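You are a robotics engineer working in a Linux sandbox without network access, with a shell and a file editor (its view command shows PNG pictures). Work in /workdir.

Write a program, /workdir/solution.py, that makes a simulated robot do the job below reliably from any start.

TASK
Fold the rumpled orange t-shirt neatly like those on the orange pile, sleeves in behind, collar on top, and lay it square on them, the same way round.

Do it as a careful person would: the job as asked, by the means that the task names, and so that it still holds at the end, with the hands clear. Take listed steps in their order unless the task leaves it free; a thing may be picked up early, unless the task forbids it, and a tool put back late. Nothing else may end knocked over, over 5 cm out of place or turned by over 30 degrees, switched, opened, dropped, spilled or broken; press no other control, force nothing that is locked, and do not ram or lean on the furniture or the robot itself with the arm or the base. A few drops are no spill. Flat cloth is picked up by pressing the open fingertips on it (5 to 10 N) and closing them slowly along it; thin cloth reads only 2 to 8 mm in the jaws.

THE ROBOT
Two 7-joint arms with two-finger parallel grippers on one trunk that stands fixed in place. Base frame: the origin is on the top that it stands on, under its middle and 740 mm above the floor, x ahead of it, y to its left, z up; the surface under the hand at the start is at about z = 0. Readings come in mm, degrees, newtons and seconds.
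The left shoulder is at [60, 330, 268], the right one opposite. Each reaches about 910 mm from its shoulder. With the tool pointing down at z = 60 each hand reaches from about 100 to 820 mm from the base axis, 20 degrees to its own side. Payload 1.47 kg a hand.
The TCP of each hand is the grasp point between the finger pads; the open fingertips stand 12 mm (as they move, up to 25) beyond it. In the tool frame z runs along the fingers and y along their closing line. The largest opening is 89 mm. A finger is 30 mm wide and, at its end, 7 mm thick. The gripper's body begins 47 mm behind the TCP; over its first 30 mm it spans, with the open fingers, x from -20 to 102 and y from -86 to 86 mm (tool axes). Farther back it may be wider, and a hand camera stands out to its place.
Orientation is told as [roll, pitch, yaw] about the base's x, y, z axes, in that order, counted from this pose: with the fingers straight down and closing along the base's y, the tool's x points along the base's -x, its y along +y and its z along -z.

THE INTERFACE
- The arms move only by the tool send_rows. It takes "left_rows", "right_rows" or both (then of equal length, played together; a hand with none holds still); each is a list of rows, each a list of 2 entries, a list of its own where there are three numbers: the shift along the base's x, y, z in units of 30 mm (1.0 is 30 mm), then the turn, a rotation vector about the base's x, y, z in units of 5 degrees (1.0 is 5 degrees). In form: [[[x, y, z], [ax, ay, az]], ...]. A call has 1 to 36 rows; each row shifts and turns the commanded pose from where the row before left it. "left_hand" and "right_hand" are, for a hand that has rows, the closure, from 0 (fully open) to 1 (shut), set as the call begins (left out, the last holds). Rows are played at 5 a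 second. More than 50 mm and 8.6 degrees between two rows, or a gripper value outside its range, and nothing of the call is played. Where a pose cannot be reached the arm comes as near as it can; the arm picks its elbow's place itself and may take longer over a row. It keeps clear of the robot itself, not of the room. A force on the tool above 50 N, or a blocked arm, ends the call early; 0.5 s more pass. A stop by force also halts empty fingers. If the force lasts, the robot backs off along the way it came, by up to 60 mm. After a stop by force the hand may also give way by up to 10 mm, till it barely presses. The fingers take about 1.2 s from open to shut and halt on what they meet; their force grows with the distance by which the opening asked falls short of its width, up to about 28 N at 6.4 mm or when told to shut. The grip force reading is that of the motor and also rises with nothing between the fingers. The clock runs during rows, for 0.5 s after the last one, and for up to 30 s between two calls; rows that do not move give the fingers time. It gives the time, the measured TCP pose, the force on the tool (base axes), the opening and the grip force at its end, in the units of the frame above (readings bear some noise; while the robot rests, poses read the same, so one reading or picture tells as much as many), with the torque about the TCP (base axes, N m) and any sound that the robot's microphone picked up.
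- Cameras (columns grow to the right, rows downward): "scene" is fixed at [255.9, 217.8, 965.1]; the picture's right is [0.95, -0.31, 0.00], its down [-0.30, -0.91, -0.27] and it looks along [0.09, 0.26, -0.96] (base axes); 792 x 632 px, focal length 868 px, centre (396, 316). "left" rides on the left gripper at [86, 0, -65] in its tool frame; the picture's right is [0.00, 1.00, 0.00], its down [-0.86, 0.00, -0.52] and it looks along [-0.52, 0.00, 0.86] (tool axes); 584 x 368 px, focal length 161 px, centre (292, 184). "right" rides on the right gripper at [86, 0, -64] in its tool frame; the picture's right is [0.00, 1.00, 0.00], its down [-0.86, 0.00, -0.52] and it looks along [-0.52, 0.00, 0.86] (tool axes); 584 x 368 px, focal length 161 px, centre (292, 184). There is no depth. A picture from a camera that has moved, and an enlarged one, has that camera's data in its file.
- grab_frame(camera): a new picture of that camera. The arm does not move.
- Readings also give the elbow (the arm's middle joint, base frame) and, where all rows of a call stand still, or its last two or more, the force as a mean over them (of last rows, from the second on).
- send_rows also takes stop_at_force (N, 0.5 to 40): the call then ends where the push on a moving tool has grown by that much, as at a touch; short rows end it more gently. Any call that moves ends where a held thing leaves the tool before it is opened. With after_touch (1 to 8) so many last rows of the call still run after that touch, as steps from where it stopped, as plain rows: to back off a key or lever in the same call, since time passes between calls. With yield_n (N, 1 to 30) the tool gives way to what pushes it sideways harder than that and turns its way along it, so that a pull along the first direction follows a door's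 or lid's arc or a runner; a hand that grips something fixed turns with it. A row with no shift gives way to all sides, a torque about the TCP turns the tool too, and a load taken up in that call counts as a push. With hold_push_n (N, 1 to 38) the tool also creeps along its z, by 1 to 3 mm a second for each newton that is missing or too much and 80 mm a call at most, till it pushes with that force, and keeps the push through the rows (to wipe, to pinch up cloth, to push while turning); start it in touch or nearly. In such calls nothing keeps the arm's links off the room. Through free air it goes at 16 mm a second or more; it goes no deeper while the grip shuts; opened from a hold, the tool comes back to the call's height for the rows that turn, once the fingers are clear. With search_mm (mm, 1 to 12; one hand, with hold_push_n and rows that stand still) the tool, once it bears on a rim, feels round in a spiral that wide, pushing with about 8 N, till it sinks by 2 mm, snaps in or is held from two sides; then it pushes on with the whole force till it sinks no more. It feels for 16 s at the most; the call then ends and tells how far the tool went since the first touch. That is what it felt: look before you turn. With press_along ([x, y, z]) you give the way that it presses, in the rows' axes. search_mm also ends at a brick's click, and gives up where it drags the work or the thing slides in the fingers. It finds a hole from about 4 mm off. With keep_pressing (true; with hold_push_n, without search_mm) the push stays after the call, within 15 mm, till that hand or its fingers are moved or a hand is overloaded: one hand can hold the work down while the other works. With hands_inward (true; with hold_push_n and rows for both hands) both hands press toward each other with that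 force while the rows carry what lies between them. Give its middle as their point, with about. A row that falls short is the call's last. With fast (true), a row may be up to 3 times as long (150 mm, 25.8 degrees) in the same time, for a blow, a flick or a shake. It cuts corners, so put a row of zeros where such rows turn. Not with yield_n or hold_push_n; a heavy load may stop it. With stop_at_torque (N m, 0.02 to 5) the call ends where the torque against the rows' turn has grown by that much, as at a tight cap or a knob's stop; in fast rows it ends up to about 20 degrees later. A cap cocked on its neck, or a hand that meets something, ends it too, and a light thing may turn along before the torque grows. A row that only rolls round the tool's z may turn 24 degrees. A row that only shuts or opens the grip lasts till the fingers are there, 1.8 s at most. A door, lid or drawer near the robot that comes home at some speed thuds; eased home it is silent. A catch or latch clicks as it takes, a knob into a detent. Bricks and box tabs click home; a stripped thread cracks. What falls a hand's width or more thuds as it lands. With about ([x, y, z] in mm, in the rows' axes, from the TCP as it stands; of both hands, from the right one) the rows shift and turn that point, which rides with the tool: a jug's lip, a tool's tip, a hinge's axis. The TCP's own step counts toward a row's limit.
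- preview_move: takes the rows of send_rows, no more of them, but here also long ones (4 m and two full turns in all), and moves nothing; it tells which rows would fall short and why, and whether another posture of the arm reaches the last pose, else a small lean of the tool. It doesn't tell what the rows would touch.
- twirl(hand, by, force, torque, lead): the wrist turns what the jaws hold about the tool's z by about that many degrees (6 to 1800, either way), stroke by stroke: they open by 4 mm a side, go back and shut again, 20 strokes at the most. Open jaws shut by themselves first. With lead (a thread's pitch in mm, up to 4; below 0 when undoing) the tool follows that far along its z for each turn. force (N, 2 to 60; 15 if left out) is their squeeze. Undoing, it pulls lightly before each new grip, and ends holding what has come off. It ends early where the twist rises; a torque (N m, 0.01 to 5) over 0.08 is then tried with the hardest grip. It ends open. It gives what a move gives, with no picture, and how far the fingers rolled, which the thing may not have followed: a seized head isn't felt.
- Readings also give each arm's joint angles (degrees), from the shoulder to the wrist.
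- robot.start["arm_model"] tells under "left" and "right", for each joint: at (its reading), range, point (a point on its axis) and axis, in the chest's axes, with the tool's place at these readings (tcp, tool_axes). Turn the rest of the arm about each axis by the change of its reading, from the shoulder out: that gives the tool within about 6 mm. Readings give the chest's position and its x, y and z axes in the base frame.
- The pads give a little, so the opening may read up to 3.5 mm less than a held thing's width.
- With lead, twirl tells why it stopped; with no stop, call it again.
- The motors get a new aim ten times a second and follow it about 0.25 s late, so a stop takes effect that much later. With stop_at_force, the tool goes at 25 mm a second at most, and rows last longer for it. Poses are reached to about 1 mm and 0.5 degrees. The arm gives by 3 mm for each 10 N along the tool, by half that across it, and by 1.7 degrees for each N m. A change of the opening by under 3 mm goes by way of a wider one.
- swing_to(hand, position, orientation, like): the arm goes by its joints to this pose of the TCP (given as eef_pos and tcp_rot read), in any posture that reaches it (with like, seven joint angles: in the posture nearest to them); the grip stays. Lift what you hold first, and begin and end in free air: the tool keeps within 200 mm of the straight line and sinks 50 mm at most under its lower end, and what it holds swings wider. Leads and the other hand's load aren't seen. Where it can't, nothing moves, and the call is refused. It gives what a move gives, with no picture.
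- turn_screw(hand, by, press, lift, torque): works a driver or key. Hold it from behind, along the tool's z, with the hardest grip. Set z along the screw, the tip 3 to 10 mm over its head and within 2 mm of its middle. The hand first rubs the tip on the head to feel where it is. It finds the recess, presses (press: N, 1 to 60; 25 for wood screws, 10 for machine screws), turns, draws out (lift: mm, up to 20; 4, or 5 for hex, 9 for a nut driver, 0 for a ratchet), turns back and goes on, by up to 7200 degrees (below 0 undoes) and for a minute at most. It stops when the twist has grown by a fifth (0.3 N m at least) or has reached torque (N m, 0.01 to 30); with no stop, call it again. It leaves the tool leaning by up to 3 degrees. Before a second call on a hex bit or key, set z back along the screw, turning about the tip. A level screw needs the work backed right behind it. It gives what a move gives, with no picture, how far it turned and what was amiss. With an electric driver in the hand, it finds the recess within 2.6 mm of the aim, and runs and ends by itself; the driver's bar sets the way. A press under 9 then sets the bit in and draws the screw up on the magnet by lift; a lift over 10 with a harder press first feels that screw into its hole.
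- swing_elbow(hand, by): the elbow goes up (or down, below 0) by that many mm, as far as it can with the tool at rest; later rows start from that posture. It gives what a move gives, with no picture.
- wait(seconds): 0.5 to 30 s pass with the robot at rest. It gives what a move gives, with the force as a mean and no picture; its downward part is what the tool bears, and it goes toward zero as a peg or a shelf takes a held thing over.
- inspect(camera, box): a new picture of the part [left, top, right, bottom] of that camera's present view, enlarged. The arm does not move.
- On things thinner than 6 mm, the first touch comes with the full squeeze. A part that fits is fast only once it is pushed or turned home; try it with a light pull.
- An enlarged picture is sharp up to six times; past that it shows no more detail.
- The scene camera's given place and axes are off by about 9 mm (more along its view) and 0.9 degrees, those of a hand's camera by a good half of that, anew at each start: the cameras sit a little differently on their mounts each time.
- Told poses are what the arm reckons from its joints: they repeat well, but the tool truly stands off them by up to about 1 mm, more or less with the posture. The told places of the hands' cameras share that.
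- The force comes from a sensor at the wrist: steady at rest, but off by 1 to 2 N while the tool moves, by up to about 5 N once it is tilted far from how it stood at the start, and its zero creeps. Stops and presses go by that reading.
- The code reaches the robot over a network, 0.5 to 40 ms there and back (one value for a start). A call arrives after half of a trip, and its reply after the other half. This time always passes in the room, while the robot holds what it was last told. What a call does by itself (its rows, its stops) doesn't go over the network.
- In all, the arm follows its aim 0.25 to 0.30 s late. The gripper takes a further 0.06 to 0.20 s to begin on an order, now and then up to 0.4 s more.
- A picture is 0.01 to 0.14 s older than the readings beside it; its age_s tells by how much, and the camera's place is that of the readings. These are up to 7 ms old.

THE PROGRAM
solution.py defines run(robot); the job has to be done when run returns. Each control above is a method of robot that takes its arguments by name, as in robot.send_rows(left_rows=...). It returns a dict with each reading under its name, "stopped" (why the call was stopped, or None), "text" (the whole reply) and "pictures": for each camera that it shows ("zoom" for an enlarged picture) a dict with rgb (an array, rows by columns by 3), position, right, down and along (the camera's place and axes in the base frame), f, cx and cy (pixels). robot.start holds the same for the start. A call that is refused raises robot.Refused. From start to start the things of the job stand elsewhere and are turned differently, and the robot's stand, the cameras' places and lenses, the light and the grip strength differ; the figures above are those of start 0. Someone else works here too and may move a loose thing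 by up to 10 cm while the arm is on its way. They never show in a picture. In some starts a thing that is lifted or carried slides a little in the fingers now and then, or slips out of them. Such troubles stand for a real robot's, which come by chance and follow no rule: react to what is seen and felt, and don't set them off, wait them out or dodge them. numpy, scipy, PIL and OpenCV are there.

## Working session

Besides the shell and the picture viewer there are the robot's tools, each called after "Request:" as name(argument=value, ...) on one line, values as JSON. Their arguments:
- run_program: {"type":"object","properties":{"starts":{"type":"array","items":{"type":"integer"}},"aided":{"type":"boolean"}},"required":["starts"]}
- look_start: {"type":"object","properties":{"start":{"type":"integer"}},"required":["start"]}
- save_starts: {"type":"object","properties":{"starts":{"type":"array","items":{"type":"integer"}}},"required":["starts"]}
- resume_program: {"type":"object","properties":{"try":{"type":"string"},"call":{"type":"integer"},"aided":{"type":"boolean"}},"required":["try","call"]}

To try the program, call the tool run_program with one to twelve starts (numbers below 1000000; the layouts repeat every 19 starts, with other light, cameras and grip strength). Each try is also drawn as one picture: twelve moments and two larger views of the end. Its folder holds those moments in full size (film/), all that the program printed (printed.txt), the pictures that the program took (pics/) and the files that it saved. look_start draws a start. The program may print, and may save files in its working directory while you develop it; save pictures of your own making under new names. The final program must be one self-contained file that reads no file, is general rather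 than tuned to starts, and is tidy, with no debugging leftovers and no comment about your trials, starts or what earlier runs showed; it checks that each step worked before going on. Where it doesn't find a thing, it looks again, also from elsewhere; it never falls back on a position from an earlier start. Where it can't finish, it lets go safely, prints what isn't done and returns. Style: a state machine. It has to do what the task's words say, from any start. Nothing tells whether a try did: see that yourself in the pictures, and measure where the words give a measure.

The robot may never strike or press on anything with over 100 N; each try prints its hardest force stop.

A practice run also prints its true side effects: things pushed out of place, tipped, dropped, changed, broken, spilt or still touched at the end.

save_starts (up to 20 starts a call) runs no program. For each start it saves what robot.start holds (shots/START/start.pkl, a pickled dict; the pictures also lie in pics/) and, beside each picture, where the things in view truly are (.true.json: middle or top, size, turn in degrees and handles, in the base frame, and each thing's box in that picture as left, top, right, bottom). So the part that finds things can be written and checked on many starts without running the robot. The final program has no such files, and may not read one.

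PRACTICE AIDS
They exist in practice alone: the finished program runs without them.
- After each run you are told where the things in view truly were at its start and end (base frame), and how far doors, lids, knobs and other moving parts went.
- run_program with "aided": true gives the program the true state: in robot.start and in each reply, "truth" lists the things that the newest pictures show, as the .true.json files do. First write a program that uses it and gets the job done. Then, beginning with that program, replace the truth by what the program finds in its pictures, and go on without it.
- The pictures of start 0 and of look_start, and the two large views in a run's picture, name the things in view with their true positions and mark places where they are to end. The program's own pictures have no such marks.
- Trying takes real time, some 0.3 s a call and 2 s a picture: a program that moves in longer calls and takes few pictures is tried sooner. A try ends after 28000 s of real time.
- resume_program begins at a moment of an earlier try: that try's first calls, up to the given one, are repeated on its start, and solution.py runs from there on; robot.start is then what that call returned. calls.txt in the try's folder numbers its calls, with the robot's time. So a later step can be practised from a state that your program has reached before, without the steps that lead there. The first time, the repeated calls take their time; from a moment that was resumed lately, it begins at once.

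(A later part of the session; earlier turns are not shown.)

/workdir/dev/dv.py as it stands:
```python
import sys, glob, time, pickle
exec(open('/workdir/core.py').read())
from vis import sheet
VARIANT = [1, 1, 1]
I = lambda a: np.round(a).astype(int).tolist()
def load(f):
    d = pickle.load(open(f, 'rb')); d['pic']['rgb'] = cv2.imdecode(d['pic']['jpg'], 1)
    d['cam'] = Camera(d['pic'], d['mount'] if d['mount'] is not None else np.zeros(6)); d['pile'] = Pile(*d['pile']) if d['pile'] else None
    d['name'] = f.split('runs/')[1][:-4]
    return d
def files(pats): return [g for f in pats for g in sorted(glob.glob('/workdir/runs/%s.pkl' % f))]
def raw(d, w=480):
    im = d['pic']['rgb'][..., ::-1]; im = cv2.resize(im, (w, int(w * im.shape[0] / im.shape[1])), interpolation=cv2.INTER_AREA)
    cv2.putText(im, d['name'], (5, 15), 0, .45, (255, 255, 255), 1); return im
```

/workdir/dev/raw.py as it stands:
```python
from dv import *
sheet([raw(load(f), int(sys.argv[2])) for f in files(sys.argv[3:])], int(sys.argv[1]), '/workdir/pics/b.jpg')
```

```bash
cd /workdir/dev; grep -hv truth ../runs/03[23]_*/log.txt | grep -v picture | cut -c1-170 | awk '/lift_by/,/take_from|lies folded/'; python3 fin.py 2 .55 '03[23]*/*check_right'; cp ../pics/b.jpg ../pics/c.jpg; python3 tip.py 2 -20,290,-30,130,.5 '03[23]*/*lift_by_crease_left'; cp ../pics/b.jpg ../pics/d.jpg; python3 raw.py 4 480 '032*/*l[ia]*_scene' '032*/*lay_on*_right' '032*/*lay_on*_left' '03[23]*/*side*'
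```

```text
== lift_by_crease (after call 88)
#89 55r 200.7s | L [440, 500, 590] F[0.2, -0.1, -0.4] w88.4 ex35 | R [386, 40, 344] F[-0.1, 0.1, -0.1] w88.4 ex101 
   strip angle 89.3 wav 0.8 collar 103.9 miss 2.8 ends [22, 245] widths [309, 358, 285, 184, 0, 0]
#92 65r 205.3s | L [585, 460, 38] F[-0.3, 0.2, 0.0] w44.4 ex247 | R [582, 273, 41] F[0.0, 0.5, 0.0] w44.4 ex298 
#93 74r 206.8s | L [586, 460, 32] F[-2.1, -0.1, 5.4] w44.8 ex251 | R [585, 280, 34] F[-0.2, -0.7, 2.9] w44.4 ex296 hold_push_n
#94 89r 209.0s | L [587, 460, 33] F[-0.6, 0.5, 5.2] w4.4 ex249 | R [585, 284, 35] F[-1.2, -0.4, 6.4] w5.2 ex296 hold_push_n
#95 117r 213.4s | L [504, 416, 446] F[-0.2, -0.3, -1.1] w4.4 ex73 | R [477, 234, 446] F[-0.1, 0.3, -0.4] w4.4 ex198 
== lay_on_pile (after call 97)
#98 139r 216.9s | L [439, 160, 470] F[-2.0, -0.3, -2.3] w4.0 ex59 | R [271, 117, 470] F[1.1, 0.2, -0.3] w4.0 ex83 
#101 150r 218.7s | L [439, 161, 444] F[-2.2, -0.4, -2.1] w4.0 ex52 | R [270, 117, 446] F[1.1, 0.2, 0.0] w4.0 ex76 
#102 164r 220.9s | L [459, 45, 347] F[-1.7, -0.4, -2.4] w4.0 ex74 | R [290, 4, 352] F[0.6, 0.2, -0.5] w4.0 ex28 
#103 188r 222.9s | L [475, -47, 271] F[-2.3, -0.5, -2.6] w4.0 ex124 | R [304, -83, 275] F[1.1, 0.0, -0.2] w4.0 ex6 
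#105 203r 224.3s | L [469, -8, 242] F[-2.2, -0.7, -2.5] w4.0 ex116 | R [298, -48, 246] F[0.9, 0.0, -0.4] w4.0 ex20 
#106 211r 225.7s | L [459, 45, 202] F[-1.8, -0.5, -2.4] w4.0 ex110 | R [289, 5, 206] F[0.8, 0.1, -0.2] w4.0 ex43 
#108 219r 226.9s | L [450, 95, 189] F[-1.9, -0.7, -2.0] w4.0 ex98 | R [281, 52, 191] F[0.8, -0.3, -0.2] w4.0 ex61 
#109 230r 228.6s | L [440, 152, 134] F[-1.4, -0.6, -1.7] w4.0 ex107 | R [272, 109, 136] F[0.5, 0.1, -0.2] w4.0 ex107 
#111 242r 229.8s | L [435, 181, 98] F[-1.7, -0.7, -1.4] w4.0 ex125 | R [268, 135, 98] F[0.8, -0.3, 0.2] w4.0 ex136 
#114 251r 231.1s | L [435, 180, 98] F[-1.2, -0.1, -1.5] w24.0 ex125 | R [268, 135, 98] F[-0.1, 0.0, 0.2] w24.0 ex136 
#115 259r 233.6s | L [430, 220, 178] F[-1.0, -0.2, -1.5] w24.0 ex66 | R [262, 175, 178] F[-0.1, 0.3, -0.1] w24.0 ex120 
== check (after call 115)
#116 260r 235.4s | L [400, 330, 353] F[-0.4, -0.1, -0.6] w24.0 ex-25 
#117 262r 239.2s | L [439, 500, 590] F[0.3, -0.3, -0.2] w88.4 ex36 | R [386, 40, 344] F[-0.1, -0.1, 0.1] w88.8 ex102 
   score 0.96 shift [-12. -17.] turn 4.5 body [102. 107.] reach [109. 119.] ends [135. 129.]
#119 265r 241.6s | L [423, 421, 254] F[-0.1, -0.2, -0.5] w88.4 ex-66 
#120 265r 242.7s swing left [-66, 358, 536] [-58, 325, 541] 
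#121 266r 244.1s | L [421, 430, 104] F[-0.1, -1.0, -1.8] w88.4 ex36 
#123 268r 245.7s | L [425, 420, 276] F[0.1, -0.1, 0.1] w88.4 ex-51 
#124 269r 247.9s | L [439, 500, 590] F[0.0, -0.2, -0.2] w88.4 ex42 | R [387, 40, 344] F[0.2, 0.3, 0.0] w88.8 ex103 
   PASSED
The shirt lies folded on the pile.
== lift_by_crease (after call 99)
#100 60r 230.6s | L [439, 500, 590] F[0.0, -0.2, 0.5] w88.7 ex37 | R [382, 2, 346] F[0.5, 0.2, -0.3] w88.7 ex64 
   strip angle 93.5 wav 0.8 collar 88.5 miss 3.1 ends [18, 247] widths [288, 351, 294, 187, 0, 0]
#103 67r 234.8s | L [582, 437, 38] F[-0.5, 0.0, 0.6] w44.4 ex240 | R [593, 249, 40] F[-0.1, 0.0, -0.1] w44.4 ex312 
#104 73r 236.4s | L [583, 437, 33] F[-2.0, -0.4, 5.2] w44.9 ex242 | R [594, 256, 33] F[0.2, -0.8, 2.7] w44.4 ex310 hold_push_n
#105 87r 238.3s | L [583, 437, 34] F[-1.8, -0.2, 6.3] w6.0 ex243 | R [594, 259, 33] F[-1.4, -1.0, 6.3] w5.3 ex308 hold_push_n
#106 111r 242.8s | L [508, 387, 451] F[-0.2, 0.1, -0.2] w5.6 ex70 | R [481, 204, 451] F[0.4, -0.1, -0.7] w5.3 ex202 
== lay_on_pile (after call 108)
#109 136r 247.2s | L [474, 63, 471] F[-1.7, 1.0, -0.9] w4.8 ex175 | R [307, 128, 474] F[1.1, -0.2, -0.7] w4.8 ex107 
#112 143r 248.3s | L [471, 66, 447] F[-1.2, 1.0, -1.2] w4.8 ex182 | R [306, 128, 448] F[0.8, 0.1, -0.5] w4.8 ex98 
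#113 155r 250.5s | L [421, -41, 350] F[-1.1, 0.7, -0.9] w4.8 ex153 | R [256, 25, 354] F[0.6, 0.2, -0.4] w4.8 ex29 
#114 167r 252.4s | L [380, -124, 272] F[-1.8, 0.8, -1.1] w4.8 ex163 | R [218, -55, 277] F[0.4, -0.1, -0.8] w4.8 ex-6 
#116 176r 253.8s | L [398, -88, 245] F[-1.5, 1.0, -1.3] w4.8 ex165 | R [234, -21, 249] F[0.6, 0.0, -0.4] w4.8 ex9 
#117 188r 256.0s | L [420, -42, 205] F[-1.6, 0.6, -0.8] w4.8 ex173 | R [257, 26, 208] F[0.6, -0.1, -0.1] w4.8 ex41 
#119 197r 257.4s | L [439, 1, 191] F[-1.3, 0.7, -1.0] w4.8 ex175 | R [275, 65, 194] F[0.2, 0.0, -0.2] w4.8 ex68 
#120 206r 259.0s | L [465, 54, 137] F[-1.2, 0.7, -1.0] w4.8 ex195 | R [300, 116, 138] F[0.4, 0.0, -0.1] w4.8 ex130 
#122 215r 260.2s | L [476, 78, 100] F[-1.4, 0.7, -0.6] w4.8 ex211 | R [312, 139, 101] F[0.5, -0.6, 0.0] w4.8 ex162 
#125 224r 261.4s | L [476, 78, 100] F[-0.7, 0.8, -0.4] w24.0 ex211 | R [312, 139, 102] F[0.2, 0.2, -0.2] w23.6 ex162 
#126 231r 264.0s | L [494, 114, 180] F[-0.8, 0.6, -0.6] w24.0 ex190 | R [330, 176, 180] F[0.0, 0.3, -0.6] w23.6 ex156 
== check (after call 126)
#127 232r 266.2s | L [400, 330, 353] F[-0.2, 0.1, -0.2] w24.0 ex-25 
#128 235r 270.8s | L [439, 500, 590] F[-0.1, 0.0, 0.1] w88.7 ex39 | R [381, 2, 347] F[0.0, 0.1, 0.0] w88.7 ex68 
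   score 0.93 shift [-8. -4.] turn 4.5 body [103. 103.] reach [105. 117.] ends [126. 122.]
check: something sticks out
#130 237r 273.5s | L [419, 386, 211] F[-0.1, 0.0, 0.3] w88.7 ex-65 
#131 238r 274.5s swing left [-66, 361, 536] [-59, 331, 541] 
#132 238r 275.7s | L [418, 393, 104] F[0.1, -0.6, 0.6] w88.7 ex22 
#134 240r 277.3s | L [422, 382, 275] F[0.1, 0.0, 0.0] w88.7 ex-50 
#135 242r 279.7s | L [440, 500, 590] F[-0.1, 0.0, 0.4] w88.7 ex43 | R [381, 1, 346] F[0.2, 0.4, -0.2] w88.7 ex68 
== take_from_pile (after call 135)
032_start24/118_check_right pile est [1, -3] -1.5 48  H[-110, -43, 56] H[-111, 60, 52] S[-39, -57, 76] S[1, 49, 51] N[-120, -24, 52] box [[123, -92], [107, 85], [-99, 105], [-102, -107]] top 94
033_start28/129_check_right pile est [-1, -6] -0.8 51  H[-102, -54, 57] H[-96, 84, 52] S[-31, -75, 75] S[8, 35, 51] N[-116, -12, 54] box [[100, 92], [-114, 87], [-102, -103], [117, -104]] top 87
```

View /workdir/pics/c.jpg

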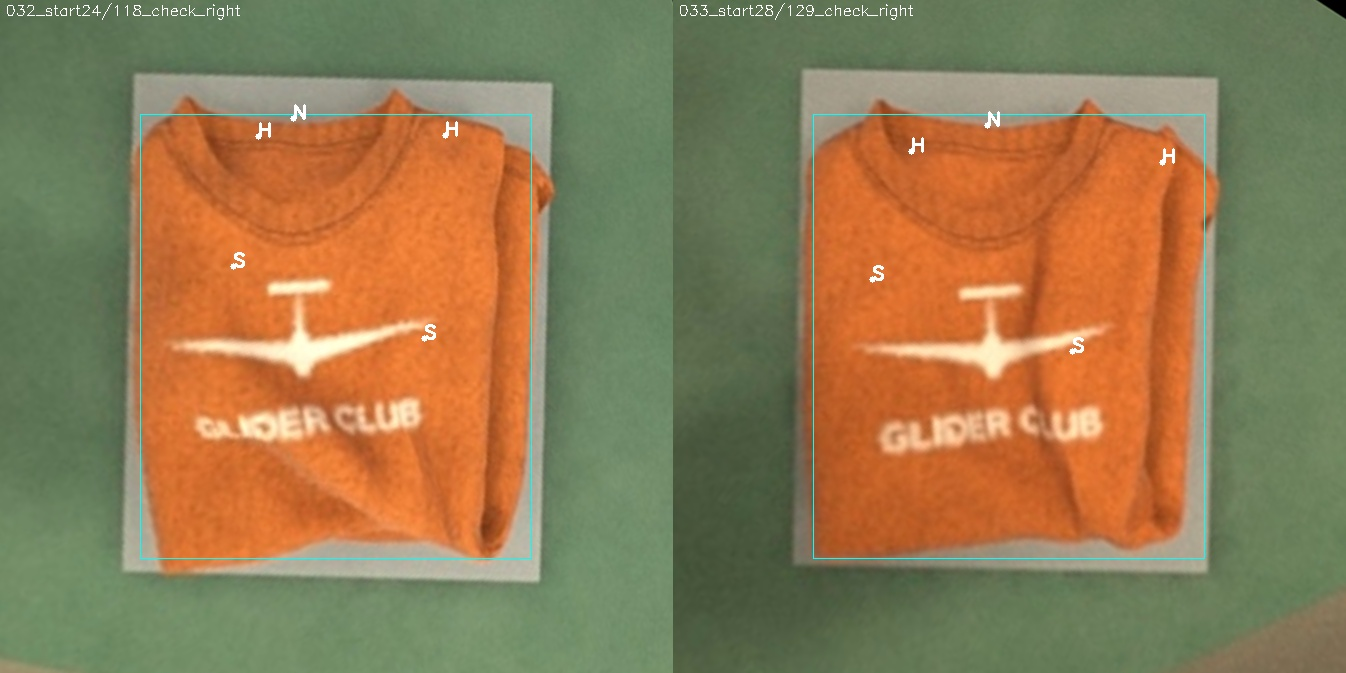

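View /workdir/pics/d.jpg

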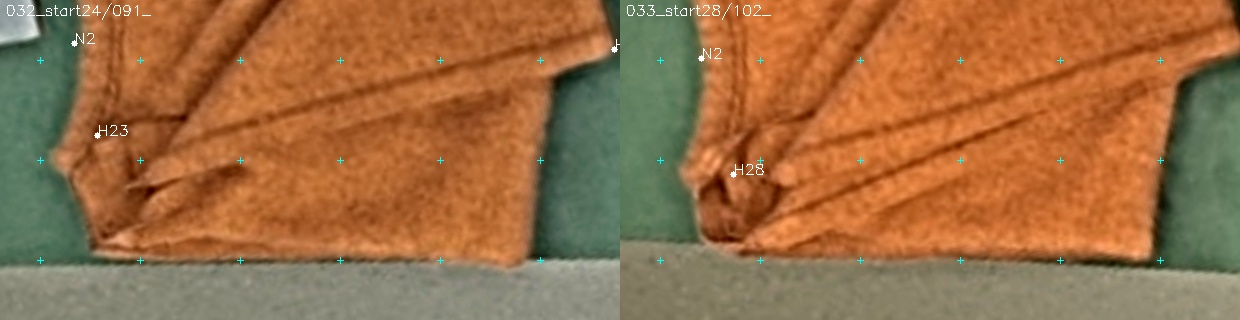

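View /workdir/pics/b.jpg

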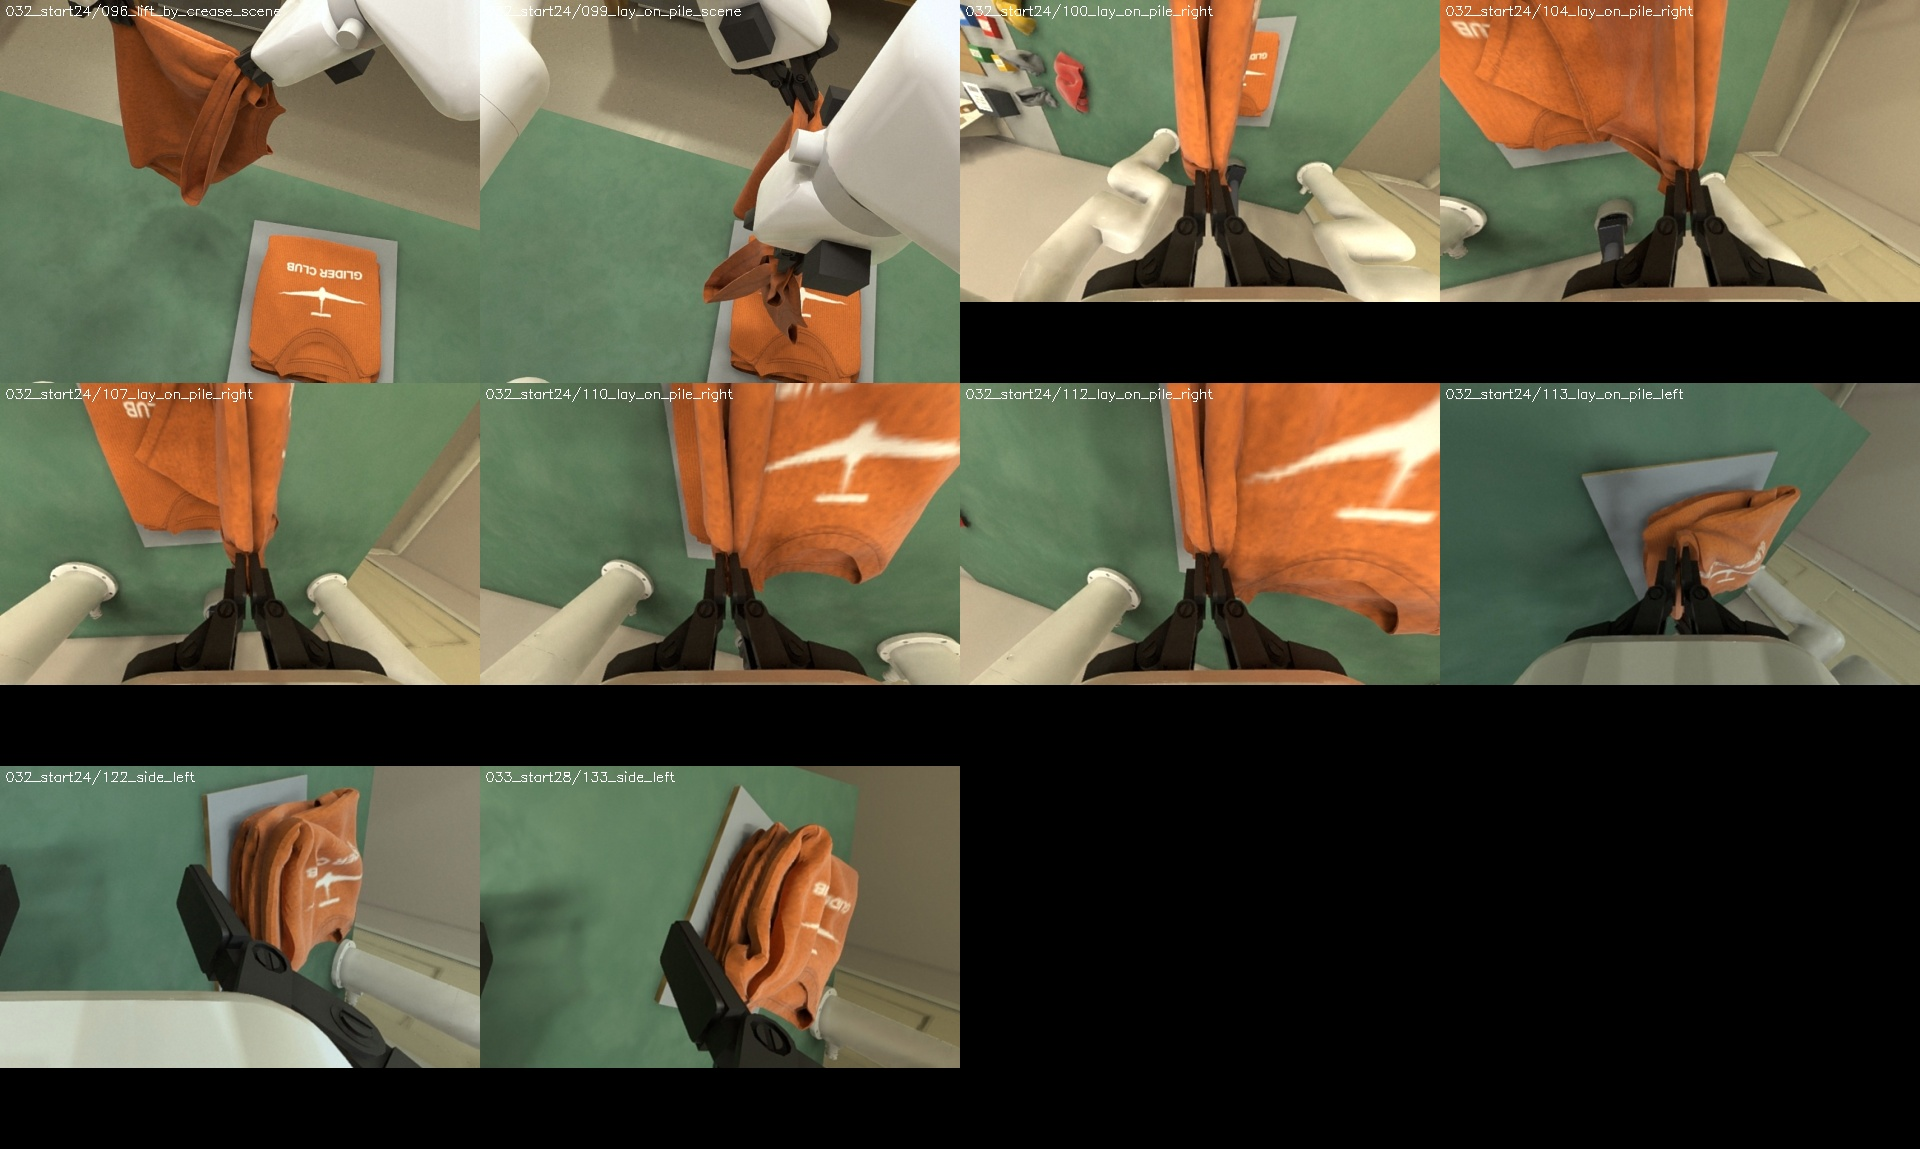

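```bash
cd /workdir; ls; wc -l src/*.py; cat dev/mk.sh; cat dev/mkj.sh; cat src/c_job.py
```

```text
__pycache__
core.py
dev
pics
runs
shots
solution.py
src
start0
  376 src/a_vision.py
  229 src/b_arms.py
  575 src/c_job.py
 1180 total
#!/bin/bash
# mk.sh 'python lines'  -> development build;  mk.sh final -> final build
cd /workdir
cat src/a_vision.py src/b_arms.py src/c_job.py > core.py
if [ "$1" = final ]; then cp core.py solution.py; else (cat core.py dev/wrap.py; echo "$1") > solution.py; fi
python3 -m py_compile solution.py && echo built
#!/bin/bash
# mkj.sh patchfile 'python lines'
cd /workdir
cat src/a_vision.py src/b_arms.py src/c_job.py > core.py
(cat core.py dev/$1 dev/wrap.py; echo "$2") > solution.py
python3 -m py_compile solution.py && echo built


# ------------------------------------------------------------------- the job

OVERVIEW = Aim(vec(437, 499, 564), 15, 22)      # the left hand looks down on the folding place
ASIDE = {'left': Aim(vec(380, 690, 420), 45), 'right': Aim(vec(380, -330, 300), 0)}
FOLDING_PLACE = [(x, y, 0) for x in (110, 640) for y in (170, 790)]
LANE = 405.                  # x along which the shirt is drawn out
NEAREST = 192.               # least x for the right fingertips before the left arm's foot
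HANGING_ROLL = 22.           # the fingers point toward the robot while the shirt hangs there
RIGHT_REACH = 825.
BOARD_MARGINS = (45., 34.)   # the pile's board stands out so far at its ends and its sides
FINGER_ROOM = 24.            # a pinch keeps so far from the board and other laundry
FOLD_LINE = vec((113, 40), (109, LENGTH - 18))      # where the shirt is pinched to fold a side
CREASE = FOLD_LINE - ((15, 4), (11, 0))             # and where that side then bends
OVER = ((0, 120), (60, 65), (88, 28))
LAY = ((90, 375), (-30, 280), (-125, 205), (-85, 175), (-30, 135))
TURN = lambda self, first: [(vec(420, first[0][1] + 50, first[0][2]), 55, (-10, -30), (8, 8))]
MOST_TURNS, MOST_PLACINGS, MOST_STEPS = 4, 7, 220

Grip = namedtuple('Grip', 'top bottom top_mark bottom_mark')
Grip.__doc__ = 'Places on the table for the right and the left hand, and the points of the pattern that they take.'


def around(centre, z, radius):
    return [at(corner, z) for corner in rectangle(centre, 0, 2 * radius, 2 * radius)]


def grasp(hand, point, heading, z=0.):
    """An aim at the point, as near to the heading (or its reverse) as the arm's reach allows."""
    straight = azimuth(hand, point)
    freedom = np.interp(span(hand, point), (700, 760, 820), (90, 40, 22))
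    heading = np.clip(wrap(heading, straight + 10, 180), straight - freedom, straight + freedom)
    crowded = np.interp(span('left', point), (250, 320), (1, 0)) if hand == 'right' else 0
    if crowded:              # lean away from the left arm
        heading = np.clip(heading, straight - 20 + 35 * crowded, straight + 30)
    return Aim(at(point, z), heading, 30 * crowded)


def below_top_edge(across):
    return vec(across, 18 + np.interp(across, *np.transpose([NECK, SHOULDER_SEAM, SLEEVE_TIP])))


def hanging_place(end, axis):
    """Where the right hand starts from to lay the shirt down square to the axis and finish at the end."""
    forward = unit(axis - 90)
    return end - forward * (end[0] - NEAREST) / forward[0]


def straight_edge(points, along):
    """A robust line through the points: where it is at each place along the given bearing, and its bearing."""
    s, t = (points @ turning(along)).T
    slope, offset = least_squares(lambda p: p[0] * (s - s.mean()) + p[1] - t, (0, np.median(t)),
                                  loss='soft_l1', f_scale=1.5).x
    return turning(along) @ vec(s.mean(), offset), along + math.degrees(math.atan(slope))


class Strip:
    """A shirt that lies face down with its far side folded over, in axes along that crease."""

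    def __init__(self, shirt, guess):
        s, t = ((shirt.outline - shirt.centre) @ turning(guess)).T
        far = t < t.min() + 70
        far &= (s > s[far].min() + 50) & (s < s[far].max() - 35)
        if far.sum() < 100:
            raise Setback('there is no long crease to be seen')
        self.origin, self.angle = straight_edge(shirt.outline[far], guess)
        self.outline = self.local(shirt.outline)
        self.waviness = float(np.percentile(abs(self.outline[far, 1]), 90))
        collar = OUTLINE[(abs(OUTLINE[:, 0]) < 85) & (OUTLINE[:, 1] < 40)]
        middle = self.table(vec(min(self.ends(across)[0] for across in range(20, 190, 5)), CREASE[0, 0]))
        move, self.collar_miss = shirt.snap(middle + collar[:, ::-1] @ turning(self.angle).T, middle)
        top, self.collar = self.local(move(middle))
        self.origin = self.table(vec(top, 0))
        self.outline = self.local(shirt.outline)

    def local(self, points):
        """Distances from the collar toward the hem, and from the crease toward the robot."""
        return (points - self.origin) @ turning(self.angle)

    def table(self, points):
        return self.origin + points @ turning(self.angle).T

    def ends(self, across):
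        """Where the cloth begins and ends at that distance from the crease."""
        along = self.outline[abs(self.outline[:, 1] - across) < 3, 0]
        if len(along) < 2:
            raise Setback('the shirt is narrower than it should be')
        return float(along.min()), float(along.max())

    def width(self, first, last):
        """The width between these distances from the collar."""
        along, across = self.outline.T
        near = across[(along > first) & (along < last) & (across > 100)]
        return float(np.median(near)) if len(near) else 0.


class Job:
    """The state machine: each state does one step and gives the state that follows."""

    def __init__(self, robot):
        self.arms = Arms(robot)
        self.catalogue = fold_catalogue()
        self.pile = self.shirt = self.clearance = self.grip = self.axis = self.trailing = None
        self.table_edge, self.clutter = None, np.zeros(MAP_SHAPE, bool)
        self.collar = self.apart = self.offset = None
        self.turns = self.placings = 0
        self.on_pile = False

    def run(self):
        state = self.survey
        for _ in range(MOST_STEPS):
            try:
                state = state()
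            except (Setback, self.arms.robot.Refused) as trouble:
                print(f'{state.__name__}: {trouble}')
                state = self.recover
            except Hopeless as trouble:
                return self.give_up(trouble)
            if state is None:
                return print('The shirt lies folded on the pile.')
        return self.give_up('too many steps went wrong')

    def give_up(self, reason):
        try:
            self.put_down()
            self.withdraw()
        except (Setback, self.arms.robot.Refused):
            self.arms.open(HANDS, FULL_OPENING)
        print(f'Not done: the shirt does not lie neatly folded on the pile ({reason}).')

    # ---- looking

    def over_pile(self, hand, turn, height, ahead=0.):
        """An aim, turned from the arm's direction, that puts the hand's camera above the pile or ahead of it."""
        heading = azimuth(hand, self.pile.centre) + turn
        axes = tool_axes(heading, 14, 0)
        camera = at(self.pile.centre + ahead * unit(heading), self.pile.top + height)
        return Aim(camera - axes @ vec(86, 0, -65) + tip_offset(axes), heading, 14)

    def pile_view(self, hand, z, radius=190):
        return View(self.arms.picture(hand, around(self.pile.centre, z, radius)), z)

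    def withdraw(self):
        """Both hands go up to where they look from, clear of everything."""
        ways = {'left': [OVERVIEW], 'right': [ASIDE['right']]}
        if self.pile:
            ways['right'] = [self.over_pile('right', 70, 380, 20)]
        if any(self.arms.tip(hand)[2] < 60 for hand in HANDS):
            self.arms.move(**{hand: self.arms.shifted(hand, 70 * UP) for hand in HANDS})
        self.arms.move(pace=48, rest=1, openings=dict.fromkeys(HANDS, FULL_OPENING), **ways)

    def sight_print(self, hand):
        """The camera and the middle of the pile's print, if all of it is in view."""
        view = self.pile_view(hand, self.pile.top)
        pile, score = match_print(self.pile, view, 110, 15)
        whole = sample(morph(view.cloth & view.seen, cv2.MORPH_ERODE, 15), print_of(pile)).all()
        return [(view.camera, print_middle(view, pile))] if score > .75 and whole else []

    def circle_pile(self, hand):
        """Sightings of the print from opposite sides, near and far, straight and aslant."""
        sightings = []
        for turn, height, ahead in ((90, 280, 0), (90, 400, 140), (-90, 400, -30), (-90, 280, 90)):
            self.arms.move(pace=48, rest=1, **{hand: [self.over_pile(hand, turn, height, ahead)]})
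            sightings += self.sight_print(hand)
        return sightings

    def survey(self):
        """Find the pile, set both hand cameras true on its print, and map what is in the way."""
        arms = self.arms
        arms.move(pace=48, left=[OVERVIEW], openings={'left': FULL_OPENING})
        for place in ((430, 30, 330), (400, -120, 430), (330, 100, 430)):
            arms.move(right=[Aim(vec(*place), azimuth('right', place) + 120, 10)],
                      openings={'right': FULL_OPENING})
            self.pile = find_pile(View(arms.picture('right'), 40))
            if self.pile:
                break
        else:
            raise Hopeless('no pile of folded shirts is to be seen')
        sightings = {'right': self.circle_pile('right')}
        arms.move(pace=48, right=[ASIDE['right']])
        sightings['left'] = self.sight_print('left')
        arms.move(pace=48, left=[Aim(vec(520, 280, 400), 20)])
        sightings['left'] += self.circle_pile('left')
        if min(map(len, sightings.values())) < 3:
            raise Setback('the print on the pile was not seen from all sides')
        heights = []
        for hand in HANDS:
            arms.mount[hand], height = calibrate(sightings[hand])
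            heights.append(height)
        arms.move(pace=48, left=[Aim(vec(520, 280, 400), -40), OVERVIEW])
        self.withdraw()
        pile = find_pile(self.pile_view('right', float(np.mean(heights)), 280))
        if not pile:
            raise Setback('the pile could not be measured')
        self.pile = pile
        view = View(arms.picture('left'), 0)
        table = view.table[int(300 - MAP_ORIGIN[1]):int(700 - MAP_ORIGIN[1])]
        self.table_edge = float(np.flatnonzero(table.mean(0) > .2).max(initial=0) + MAP_ORIGIN[0])
        self.map_clutter(view)
        return self.assess

    def map_clutter(self, view):
        """Note how far each place is from the board and other things; what the shirt hides stays as it was."""
        self.clutter = view.clutter() | self.clutter & ~view.table
        self.clutter[:, int(self.table_edge - 15 - MAP_ORIGIN[0]):] = False
        self.clearance = -depth_in(self.clutter | draw([footprint(self.pile, *BOARD_MARGINS)]))

    def follow_pile(self, hand):
        """Note where the pile is now; tells whether its print was seen."""
        pile, score = match_print(self.pile, self.pile_view(hand, self.pile.top, 240), 120, 30)
        if score > .8 and (dist(pile.centre, self.pile.centre) > 6 or abs(pile.angle - self.pile.angle) > 3):
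            self.pile = pile
        return score > .8

    def find_shirt(self, camera):
        view = View(camera, 3)
        shadow = pile_shadow(self.pile, view, 14)
        found = outlines(morph(view.cloth & ~shadow, cv2.MORPH_OPEN, 7), 2500)
        if not found:
            return None, view
        hidden = shadow | ~view.seen
        hidden[:, int(self.table_edge + 6 - MAP_ORIGIN[0]):] = True
        return Shirt(view, found[0], hidden), view

    def look(self):
        """Clear the view and find the shirt: at the folding place, else anywhere on the table."""
        self.withdraw()
        self.follow_pile('right')
        for hand, part in (('left', FOLDING_PLACE), ('left', None), ('right', None)):
            shirt, view = self.find_shirt(self.arms.picture(hand, part))
            if shirt and (part is None or sample(morph(view.seen, cv2.MORPH_ERODE, 7), shirt.outline).mean() > .93):
                if hand == 'left':
                    self.map_clutter(view)
                self.shirt = shirt
                return shirt
        return None

    # ---- spreading the shirt

    def roomy(self, spot, direction, most):
        """The spot, or the first place a little way on, where the fingers have cloth under them and room."""
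        spots = spot + np.arange(0, most + 1, 4.)[:, None] * unit(direction)
        free = (sample(self.clearance, spots) >= FINGER_ROOM) & (sample(self.shirt.depth, spots) > 4)
        return spots[free][0] if free.any() else None

    def cleared(self, grip):
        """The grip, its ends moved toward each other until the fingers have room there."""
        heading = bearing(grip.bottom - grip.top)
        top, bottom = self.roomy(grip.top, heading, 24), self.roomy(grip.bottom, heading + 180, 68)
        if top is None or bottom is None:
            return None
        return Grip(top, bottom, grip.top_mark + (0, dist(top, grip.top)), grip.bottom_mark - (0, dist(bottom, grip.bottom)))

    def hem_corner(self, side):
        """A place just inside that side's hem corner and the bearing out of the corner, if it lies free."""
        shirt, pose = self.shirt, self.shirt.pose
        corner = HEM_CORNER * (side, 1)
        if pose.covered(corner):
            return None
        outward = bearing(pose.place(corner) - pose.place(corner - vec(side * 60, 80)))
        point = shirt.within(shirt.corner(pose.place(corner), unit(outward)) - 22 * unit(outward), 11)
        return (point, outward) if point[0] < self.table_edge - 6 and span('left', point) > 150 else None

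    def side_grip(self, side, across):
        """A point of the top edge that far from the middle, and that side's hem corner, if both lie free."""
        shirt, corner = self.shirt, self.hem_corner(side)
        mark = below_top_edge(across) * (side, 1)
        if corner is None or shirt.pose.covered(mark):
            return None
        to_table, miss = shirt.local(below_top_edge(across - 60) * (side, 1), 130)
        top = shirt.within(to_table(mark), 14)
        if miss > 6 or span('right', top) > RIGHT_REACH or span('left', top) < 150:
            return None
        if top[0] > self.table_edge - 6 or not -65 < bearing(corner[0] - top) < 150:
            return None
        return self.cleared(Grip(top, corner[0], below_top_edge(across), HEM_CORNER - (13, 18)))

    def fold_line(self, side):
        """The two ends of the line on which that side of a flat shirt is folded."""
        shirt, mirror = self.shirt, vec(side, 1)
        near_collar, collar_miss = shirt.local(vec(side * 30, 10), 125)
        near_hem, hem_miss = shirt.local(HEM_CORNER * mirror, 130)
        if collar_miss > 3.5 or hem_miss > 3.5 or abs(wrap(shirt.pose.angle)) > 30:
            return None
        shoulder, hem = near_collar(FOLD_LINE[0] * mirror), near_hem(FOLD_LINE[1] * mirror)
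< truncated lines 313-319 >
...ing is None else offsets @ self.trailing
        scores -= 3 * np.maximum(0, FINGER_ROOM - sample(self.clearance, points))
        scores -= 3 * np.maximum(0, 170 - np.hypot(*(points - SHOULDER['left'][:2]).T))
        tip = points[np.argmax(scores)]
        outward = bearing(tip - points_of(shirt.mask & draw([rectangle(tip, 0, 140, 140)])).mean(0))
        return shirt.within(tip - 20 * unit(outward), 12), outward

    def assess(self):
        """Look at the shirt and choose the step that brings it nearest to lying flat, face up."""
        shirt = self.look()
        if shirt is None:
            return self.take_from_pile
        if shirt.area > 75000:
            shirt.recognise(self.catalogue)
        self.grip = None
        if shirt.fit > .86:
            sides = sorted((1, -1), key=lambda side: shirt.pose.place(vec(side * 150, 150))[0])
            self.turns += 1
            if len(shirt.ink) > 1000 and shirt.fit > .92 and shirt.area > 132000 and self.turns <= MOST_TURNS + 2:
                self.grip = self.fold_line(sides[0])
                if self.grip:
                    return self.fold_far_side
            if self.turns <= MOST_TURNS:
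                grips = (self.side_grip(side, across) for across in (142, 175, 210, 245) for side in sides)
                self.grip = next(filter(None, grips), None)
                if self.grip:
                    return self.turn_over
            corners = [corner for corner in map(self.hem_corner, sides)
                       if corner and sample(self.clearance, corner[0]) >= FINGER_ROOM]
            if corners:
                self.grip = grasp('left', *max(corners, key=lambda corner: dist(corner[0], shirt.centre)))
        self.grip = self.grip or grasp('left', *self.loose_end(shirt))
        return self.shake_out

    def take_from_pile(self):
        """The shirt is on the pile, or lost."""
        if self.follow_pile('right') and not self.placings:
            raise Hopeless('the shirt is nowhere to be seen')
        pile = self.pile
        corner = pile.centre + turning(pile.angle) @ vec(-80, 70)
        self.grip = grasp('left', corner, pile.angle, pile.top + 15)
        self.on_pile = True
        self.arms.move(right=[ASIDE['right']])
        return self.shake_out

    def draw_out(self):
        """Hang the shirt from the left hand and lay it out long, its lowest tip toward the right hand."""
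        arms = self.arms
        start = max(240., footprint(self.pile)[:, 1].max() + 50)
        tip = arms.tip('left')
        way = [vec(tip[0], tip[1], max(tip[2], 130)), vec(LANE, max(start, (tip[1] + start) / 2), max(tip[2], 450)),
               vec(LANE, start, 610)]
        arms.move(rest=2, left=[Aim(point, azimuth('left', point)) for point in way])
        way = [vec(LANE, start, 590), vec(LANE + 35, start + 470, 158)]
        arms.move(pace=36, left=[Aim(point, azimuth('left', point)) for point in way])
        self.trailing = vec(0, -1)

    def shake_out(self):
        """Lift the shirt by one end; if it comes out long, the right hand takes the other."""
        arms = self.arms
        by_shoulder, self.on_pile, self.turns = self.on_pile, False, 0
        if dist(self.grip.tip[:2], arms.tip('right')[:2]) < 300:
            arms.move(right=[ASIDE['right']])
        arms.pinch(left=self.grip)
        self.draw_out()
        arms.move(right=[Aim(vec(400, 120, 300), 55, 25)], openings={'right': FULL_OPENING})
        shirt, _ = self.find_shirt(arms.picture('right', [(x, y, 0) for x in (250, 630) for y in (200, 650)]))
        if shirt is None:
            raise Setback('the hanging end was not seen')
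        point, outward = self.loose_end(shirt)
        if span('right', point) < RIGHT_REACH and not by_shoulder:
            self.grip = grasp('right', point, outward)
            return self.spread
        arms.move(left=arms.shifted('left', vec(0, 10, 50 - arms.tip('left')[2])), right=[ASIDE['right']])
        arms.release(vec(0, 1), ['left'], 40)
        arms.move(left=[Aim(at(point, 200), azimuth('left', point))])
        self.grip = grasp('left', point, outward)
        return self.shake_out

    def hang(self, middle, axis, apart, most):
        """Raise the shirt between the hands and draw it taut; gives the width to hold it at."""
        arms = self.arms
        ways = {}
        for hand, side in (('left', 1), ('right', -1)):
            aim, goal = arms.aim(hand), middle + at(side * apart / 2 * unit(axis), 0)
            ways[hand] = [Aim(at(aim.tip + .25 * (goal - aim.tip), max(aim.tip[2], 140)), (aim.heading + 80) / 2),
                          Aim(goal, 80, 0, HANGING_ROLL)]
        arms.move(pace=38, **ways)
        return arms.stretch(most - apart, 11)

    def lay(self, end, axis, width, hanging):
        """Lower the hanging shirt away from the robot, so that its lowest tip trails and the rest does not slide."""
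        along, forward = unit(axis), unit(axis - 90)
        travel = (end[0] - NEAREST) / forward[0]
        steps = [(travel, hanging, HANGING_ROLL), (min(travel, 366), 355, HANGING_ROLL), (40, 45, 0), (0, 12, 0)]
        right = [Aim(at(end - back * forward, z), 75, 0, roll) for back, z, roll in steps]
        self.arms.move(pace=34, right=right,
                       left=[Aim(aim.tip + at(width * along, 0), axis - 10, 0, aim.roll) for aim in right])
        self.arms.release(forward)
        self.trailing = -forward

    def spread(self):
        """Stretch the shirt between its two ends and lay it down."""
        arms = self.arms
        arms.pinch(right=self.grip)
        apart = dist(arms.tip('left'), arms.tip('right')) - 10
        axis, far = 95, self.table_edge - 22
        end = vec(far, max(130, max(y - .6 * (far - x) + 50 for x, y in footprint(self.pile))))
        width = self.hang(at(hanging_place(end, axis) + 250 * unit(axis), 430), axis, apart, 620)
        self.lay(end, axis, width, 390)
        return self.assess

    def free_place(self, grip, next_marks, margin):
        """Where the right hand is to lay the shirt down, and its axis, so that the marks can be pinched next."""
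        to_line = turning(bearing(grip.bottom_mark - grip.top_mark) - 90)
        outline, marks = ((points - grip.top_mark) @ to_line * (.92, 1) - (0, 6)
                          for points in (OUTLINE[OUTLINE[:, 0] < grip.top_mark[0]], next_marks))
        options = []
        weights = np.where(next_marks[:, 1] > LENGTH / 2, .15, 1)
        for axis in range(84, 101, 2):
            for y in range(230, 312, 4):
                end = vec(self.table_edge - margin + min(0, axis - 88) * 7.5, y)
                lying, pinched = (sample(self.clearance, end + points @ turning(axis - 90).T)
                                  for points in (outline, marks))
                cost = (weights @ np.maximum(0, FINGER_ROOM + 14 - pinched) ** 2 + .05 * max(0, 10 - lying.min()) ** 2
                        + (axis - 92) ** 2 + y / 10)
                options.append((cost, axis, end))
        return min(options, key=lambda option: option[0])[1:]

    def turn_by(self, grip, next_marks, margin):
        """Take shoulder and hem, let the shirt hang from them, and lay it down away from the robot."""
        arms = self.arms
        heading, length = bearing(grip.bottom - grip.top), dist(grip.top_mark, grip.bottom_mark)
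        apart = min(dist(grip.top, grip.bottom), length) - 15
        arms.pinch(right=grasp('right', grip.top, heading), left=grasp('left', grip.bottom, heading))
        self.axis, end = self.free_place(grip, next_marks, margin)
        hanging = min(415, grip.top_mark[0] + 285)
        middle = hanging_place(end, self.axis) + length / 2 * unit(self.axis)
        width = self.hang(at(middle, hanging + 40), self.axis, apart, length + 70)
        self.lay(end, self.axis, width, hanging)

    def turn_over(self):
        self.turn_by(self.grip, FOLD_LINE * (-1, 1), 14)
        return self.assess

    # ---- folding it

    def fold_far_side(self):
        """Turned over along its fold line, the shirt lands face down with that side on its back."""
        self.turn_by(self.grip, CREASE - (10, 0), 34)
        return self.fold_in_half

    def look_at_strip(self):
        shirt = self.look()
        if shirt is None or len(shirt.ink) > 400:
            raise Setback('the shirt does not lie face down')
        strip = Strip(shirt, self.axis)
        self.axis = strip.angle
        if strip.waviness > 9 or strip.collar_miss > 4.5:
            raise Setback('the shirt does not lie straight')
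        return strip

    def fold_in_half(self):
        """Carry the hem end of the crease over to the shoulder."""
        arms, strip = self.arms, self.look_at_strip()
        shoulder, hem = strip.ends(16)
        middle = strip.width(400, 470) - HALF_WIDTH
        if not 455 < hem < 520 or abs(middle - strip.collar) > 22:
            raise Setback('the crease does not run along the shirt')
        if abs(strip.collar - CREASE[0, 0]) > 20:
            raise Setback('the collar would not be in the middle')
        self.collar = strip.collar
        start, end = strip.table(vec((hem - 14, 16), (shoulder + 38, 5)))
        heading = strip.angle - 90
        arms.pinch(46, left=Aim(at(start, 0), heading))
        arms.move(pace=26, left=[Aim(at(start + share * (end - start), z), heading)
                                 for share, z in ((.03, 40), (.3, 150), (.6, 150), (.9, 65), (1, 22))])
        arms.release(-unit(strip.angle), ['left'])
        return self.lift_by_crease

    def carry(self, pace, *stations, rest=0):
        """Take the held crease through the stations (middle, axis, lean of the left hand, lean of the right)."""
        ways = {'left': [], 'right': []}
        for middle, axis, left, right in stations:
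            half = at(self.apart / 2 * unit(axis), 0)
            ways['left'].append(Aim(middle + half, axis, *left))
            ways['right'].append(Aim(middle - half, axis, *right))
        self.arms.move(pace, rest, **ways)

    def lift_by_crease(self):
        """Pinch both halves at the ends of the crease and let the shirt hang from it."""
        arms, strip = self.arms, self.look_at_strip()
        shoulder, fold = strip.ends(14)
        if not 230 < fold < 280:
            raise Setback('the shirt is not folded in half')
        first, last = max(shoulder, 22) + 20, fold - 20
        self.apart, self.offset = last - first, (first + last - fold) / 2
        top, bottom = strip.table(vec((first, 14), (last, 14)))
        arms.pinch(44, right=grasp('right', top, strip.angle, 6), left=Aim(at(bottom, 6), strip.angle))
        middle, back = (top + bottom) / 2, unit(strip.angle + 90)
        self.carry(32, (at(middle + 20 * back, 100), 85, (0, 0), (10, 0)),
                   (at(middle + 90 * back - (0, 40), self.pile.top + 380), 80, (-5, -10), (10, 0)))
        return self.lay_on_pile

    def station(self, across, height):
        """The crease over the pile and along it; the hands lean so that the arms keep clear of each other."""
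        pile = self.pile
        place = pile.centre + turning(pile.angle) @ vec(self.offset - 4, across)
        return at(place, pile.top + height), pile.angle, (-10, across / 16 - 32), (3, 3 + across / 7.5)

    def lay_on_pile(self):
        """Lay the near side on the pile, and the front back over it so that the print is on top."""
        width = np.clip(2 * self.collar + 16, 202, 222)
        under, over = 289 - 1.5 * width, width / 2 - 121
        first = self.station(90 + under, 400)
        self.carry(32, *TURN(self, first), first, rest=2)
        self.placings += 1
        self.carry(20, *(self.station(across + under, height) for across, height in LAY),
                   *(self.station(across + over, height) for across, height in OVER))
        self.arms.open(HANDS, 24)
        away = unit(self.pile.angle + 90)
        self.arms.move(pace=20, **{hand: self.arms.shifted(hand, at(34 * away, 3), at(40 * away, 80)) for hand in HANDS})
        return self.check

    def check(self):
        """The new print must lie over the old one, and nothing may stick out."""
        self.arms.move(left=[Aim(vec(400, 330, 330), 30)])
        self.withdraw()
        faults = self.faults(self.arms.picture('right', around(self.pile.centre, self.pile.top, 240)))
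        if not faults:
            return None
        if self.placings >= MOST_PLACINGS:
            raise Hopeless(' and '.join(faults))
        print('check:', ' and '.join(faults))
        return self.take_from_pile

    def faults(self, camera):
        """What is amiss with the shirt on the pile."""
        pile = self.pile
        top, score = match_print(pile, View(camera, pile.top + 22), 60, 15)
        if score < .7:
            return ['the print does not show smooth on top']
        outline = max(outlines(View(camera, pile.top + 20).cloth, 0), key=lambda found: draw([found]).sum())
        along, across = ((outline - pile.centre) @ turning(pile.angle)).T
        sides = [side * across[(side * across > 0) & (abs(along) < 85)] for side in (-1, 1)]
        body = [np.percentile(side, 20) for side in sides]
        reach = [-across.min(), across.max()]
        shift = (top.centre - pile.centre) @ turning(pile.angle) - (0, (body[1] - body[0]) / 2)
        print('   score %.2f shift' % score, np.round(shift), 'turn %.1f' % (top.angle - pile.angle), 'body', np.round(body), 'reach', np.round(reach), 'ends', np.round([-along.min(), along.max()]))
        return [fault for fault, found in (
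            ('it lies off the pile', max(reach) > 124 or abs(along).max() > 136 or not -28 < shift[0] < 6),
            ('it is too wide', sum(reach) > 235),
            ('it lies askew', abs(top.angle - pile.angle) > 7 or abs(shift[1]) > 18),
            ('something sticks out', max(np.subtract(reach, body)) > 13)) if found]

    # ---- when something went wrong

    def put_down(self):
        """Whatever is still held goes back onto the folding place."""
        arms = self.arms
        holding = [hand for hand in HANDS if arms.holds(hand)]
        keep = holding[0] if holding and max(arms.tip(hand)[2] for hand in holding) > 45 else None
        free = [hand for hand in HANDS if hand != keep]
        arms.open(free, 45)
        arms.move(**{hand: arms.shifted(hand, max(0, 130 - arms.tip(hand)[2]) * UP) for hand in free})
        if keep is None:
            return
        arms.move(**{free[0]: [ASIDE[free[0]]]})
        if keep == 'left':
            self.draw_out()
            arms.move(left=arms.shifted('left', vec(0, 10, 50 - arms.tip('left')[2])))
        else:
            arms.move(right=[Aim(point, 65) for point in (vec(330, 200, 520), vec(300, 370, 480), vec(460, 340, 70))])
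        arms.release(vec(0, 1), [keep], 40)

    def recover(self):
        self.turns += 1
        self.put_down()
        return self.assess if self.table_edge else self.survey


def run(robot):
    Job(robot).run()
```

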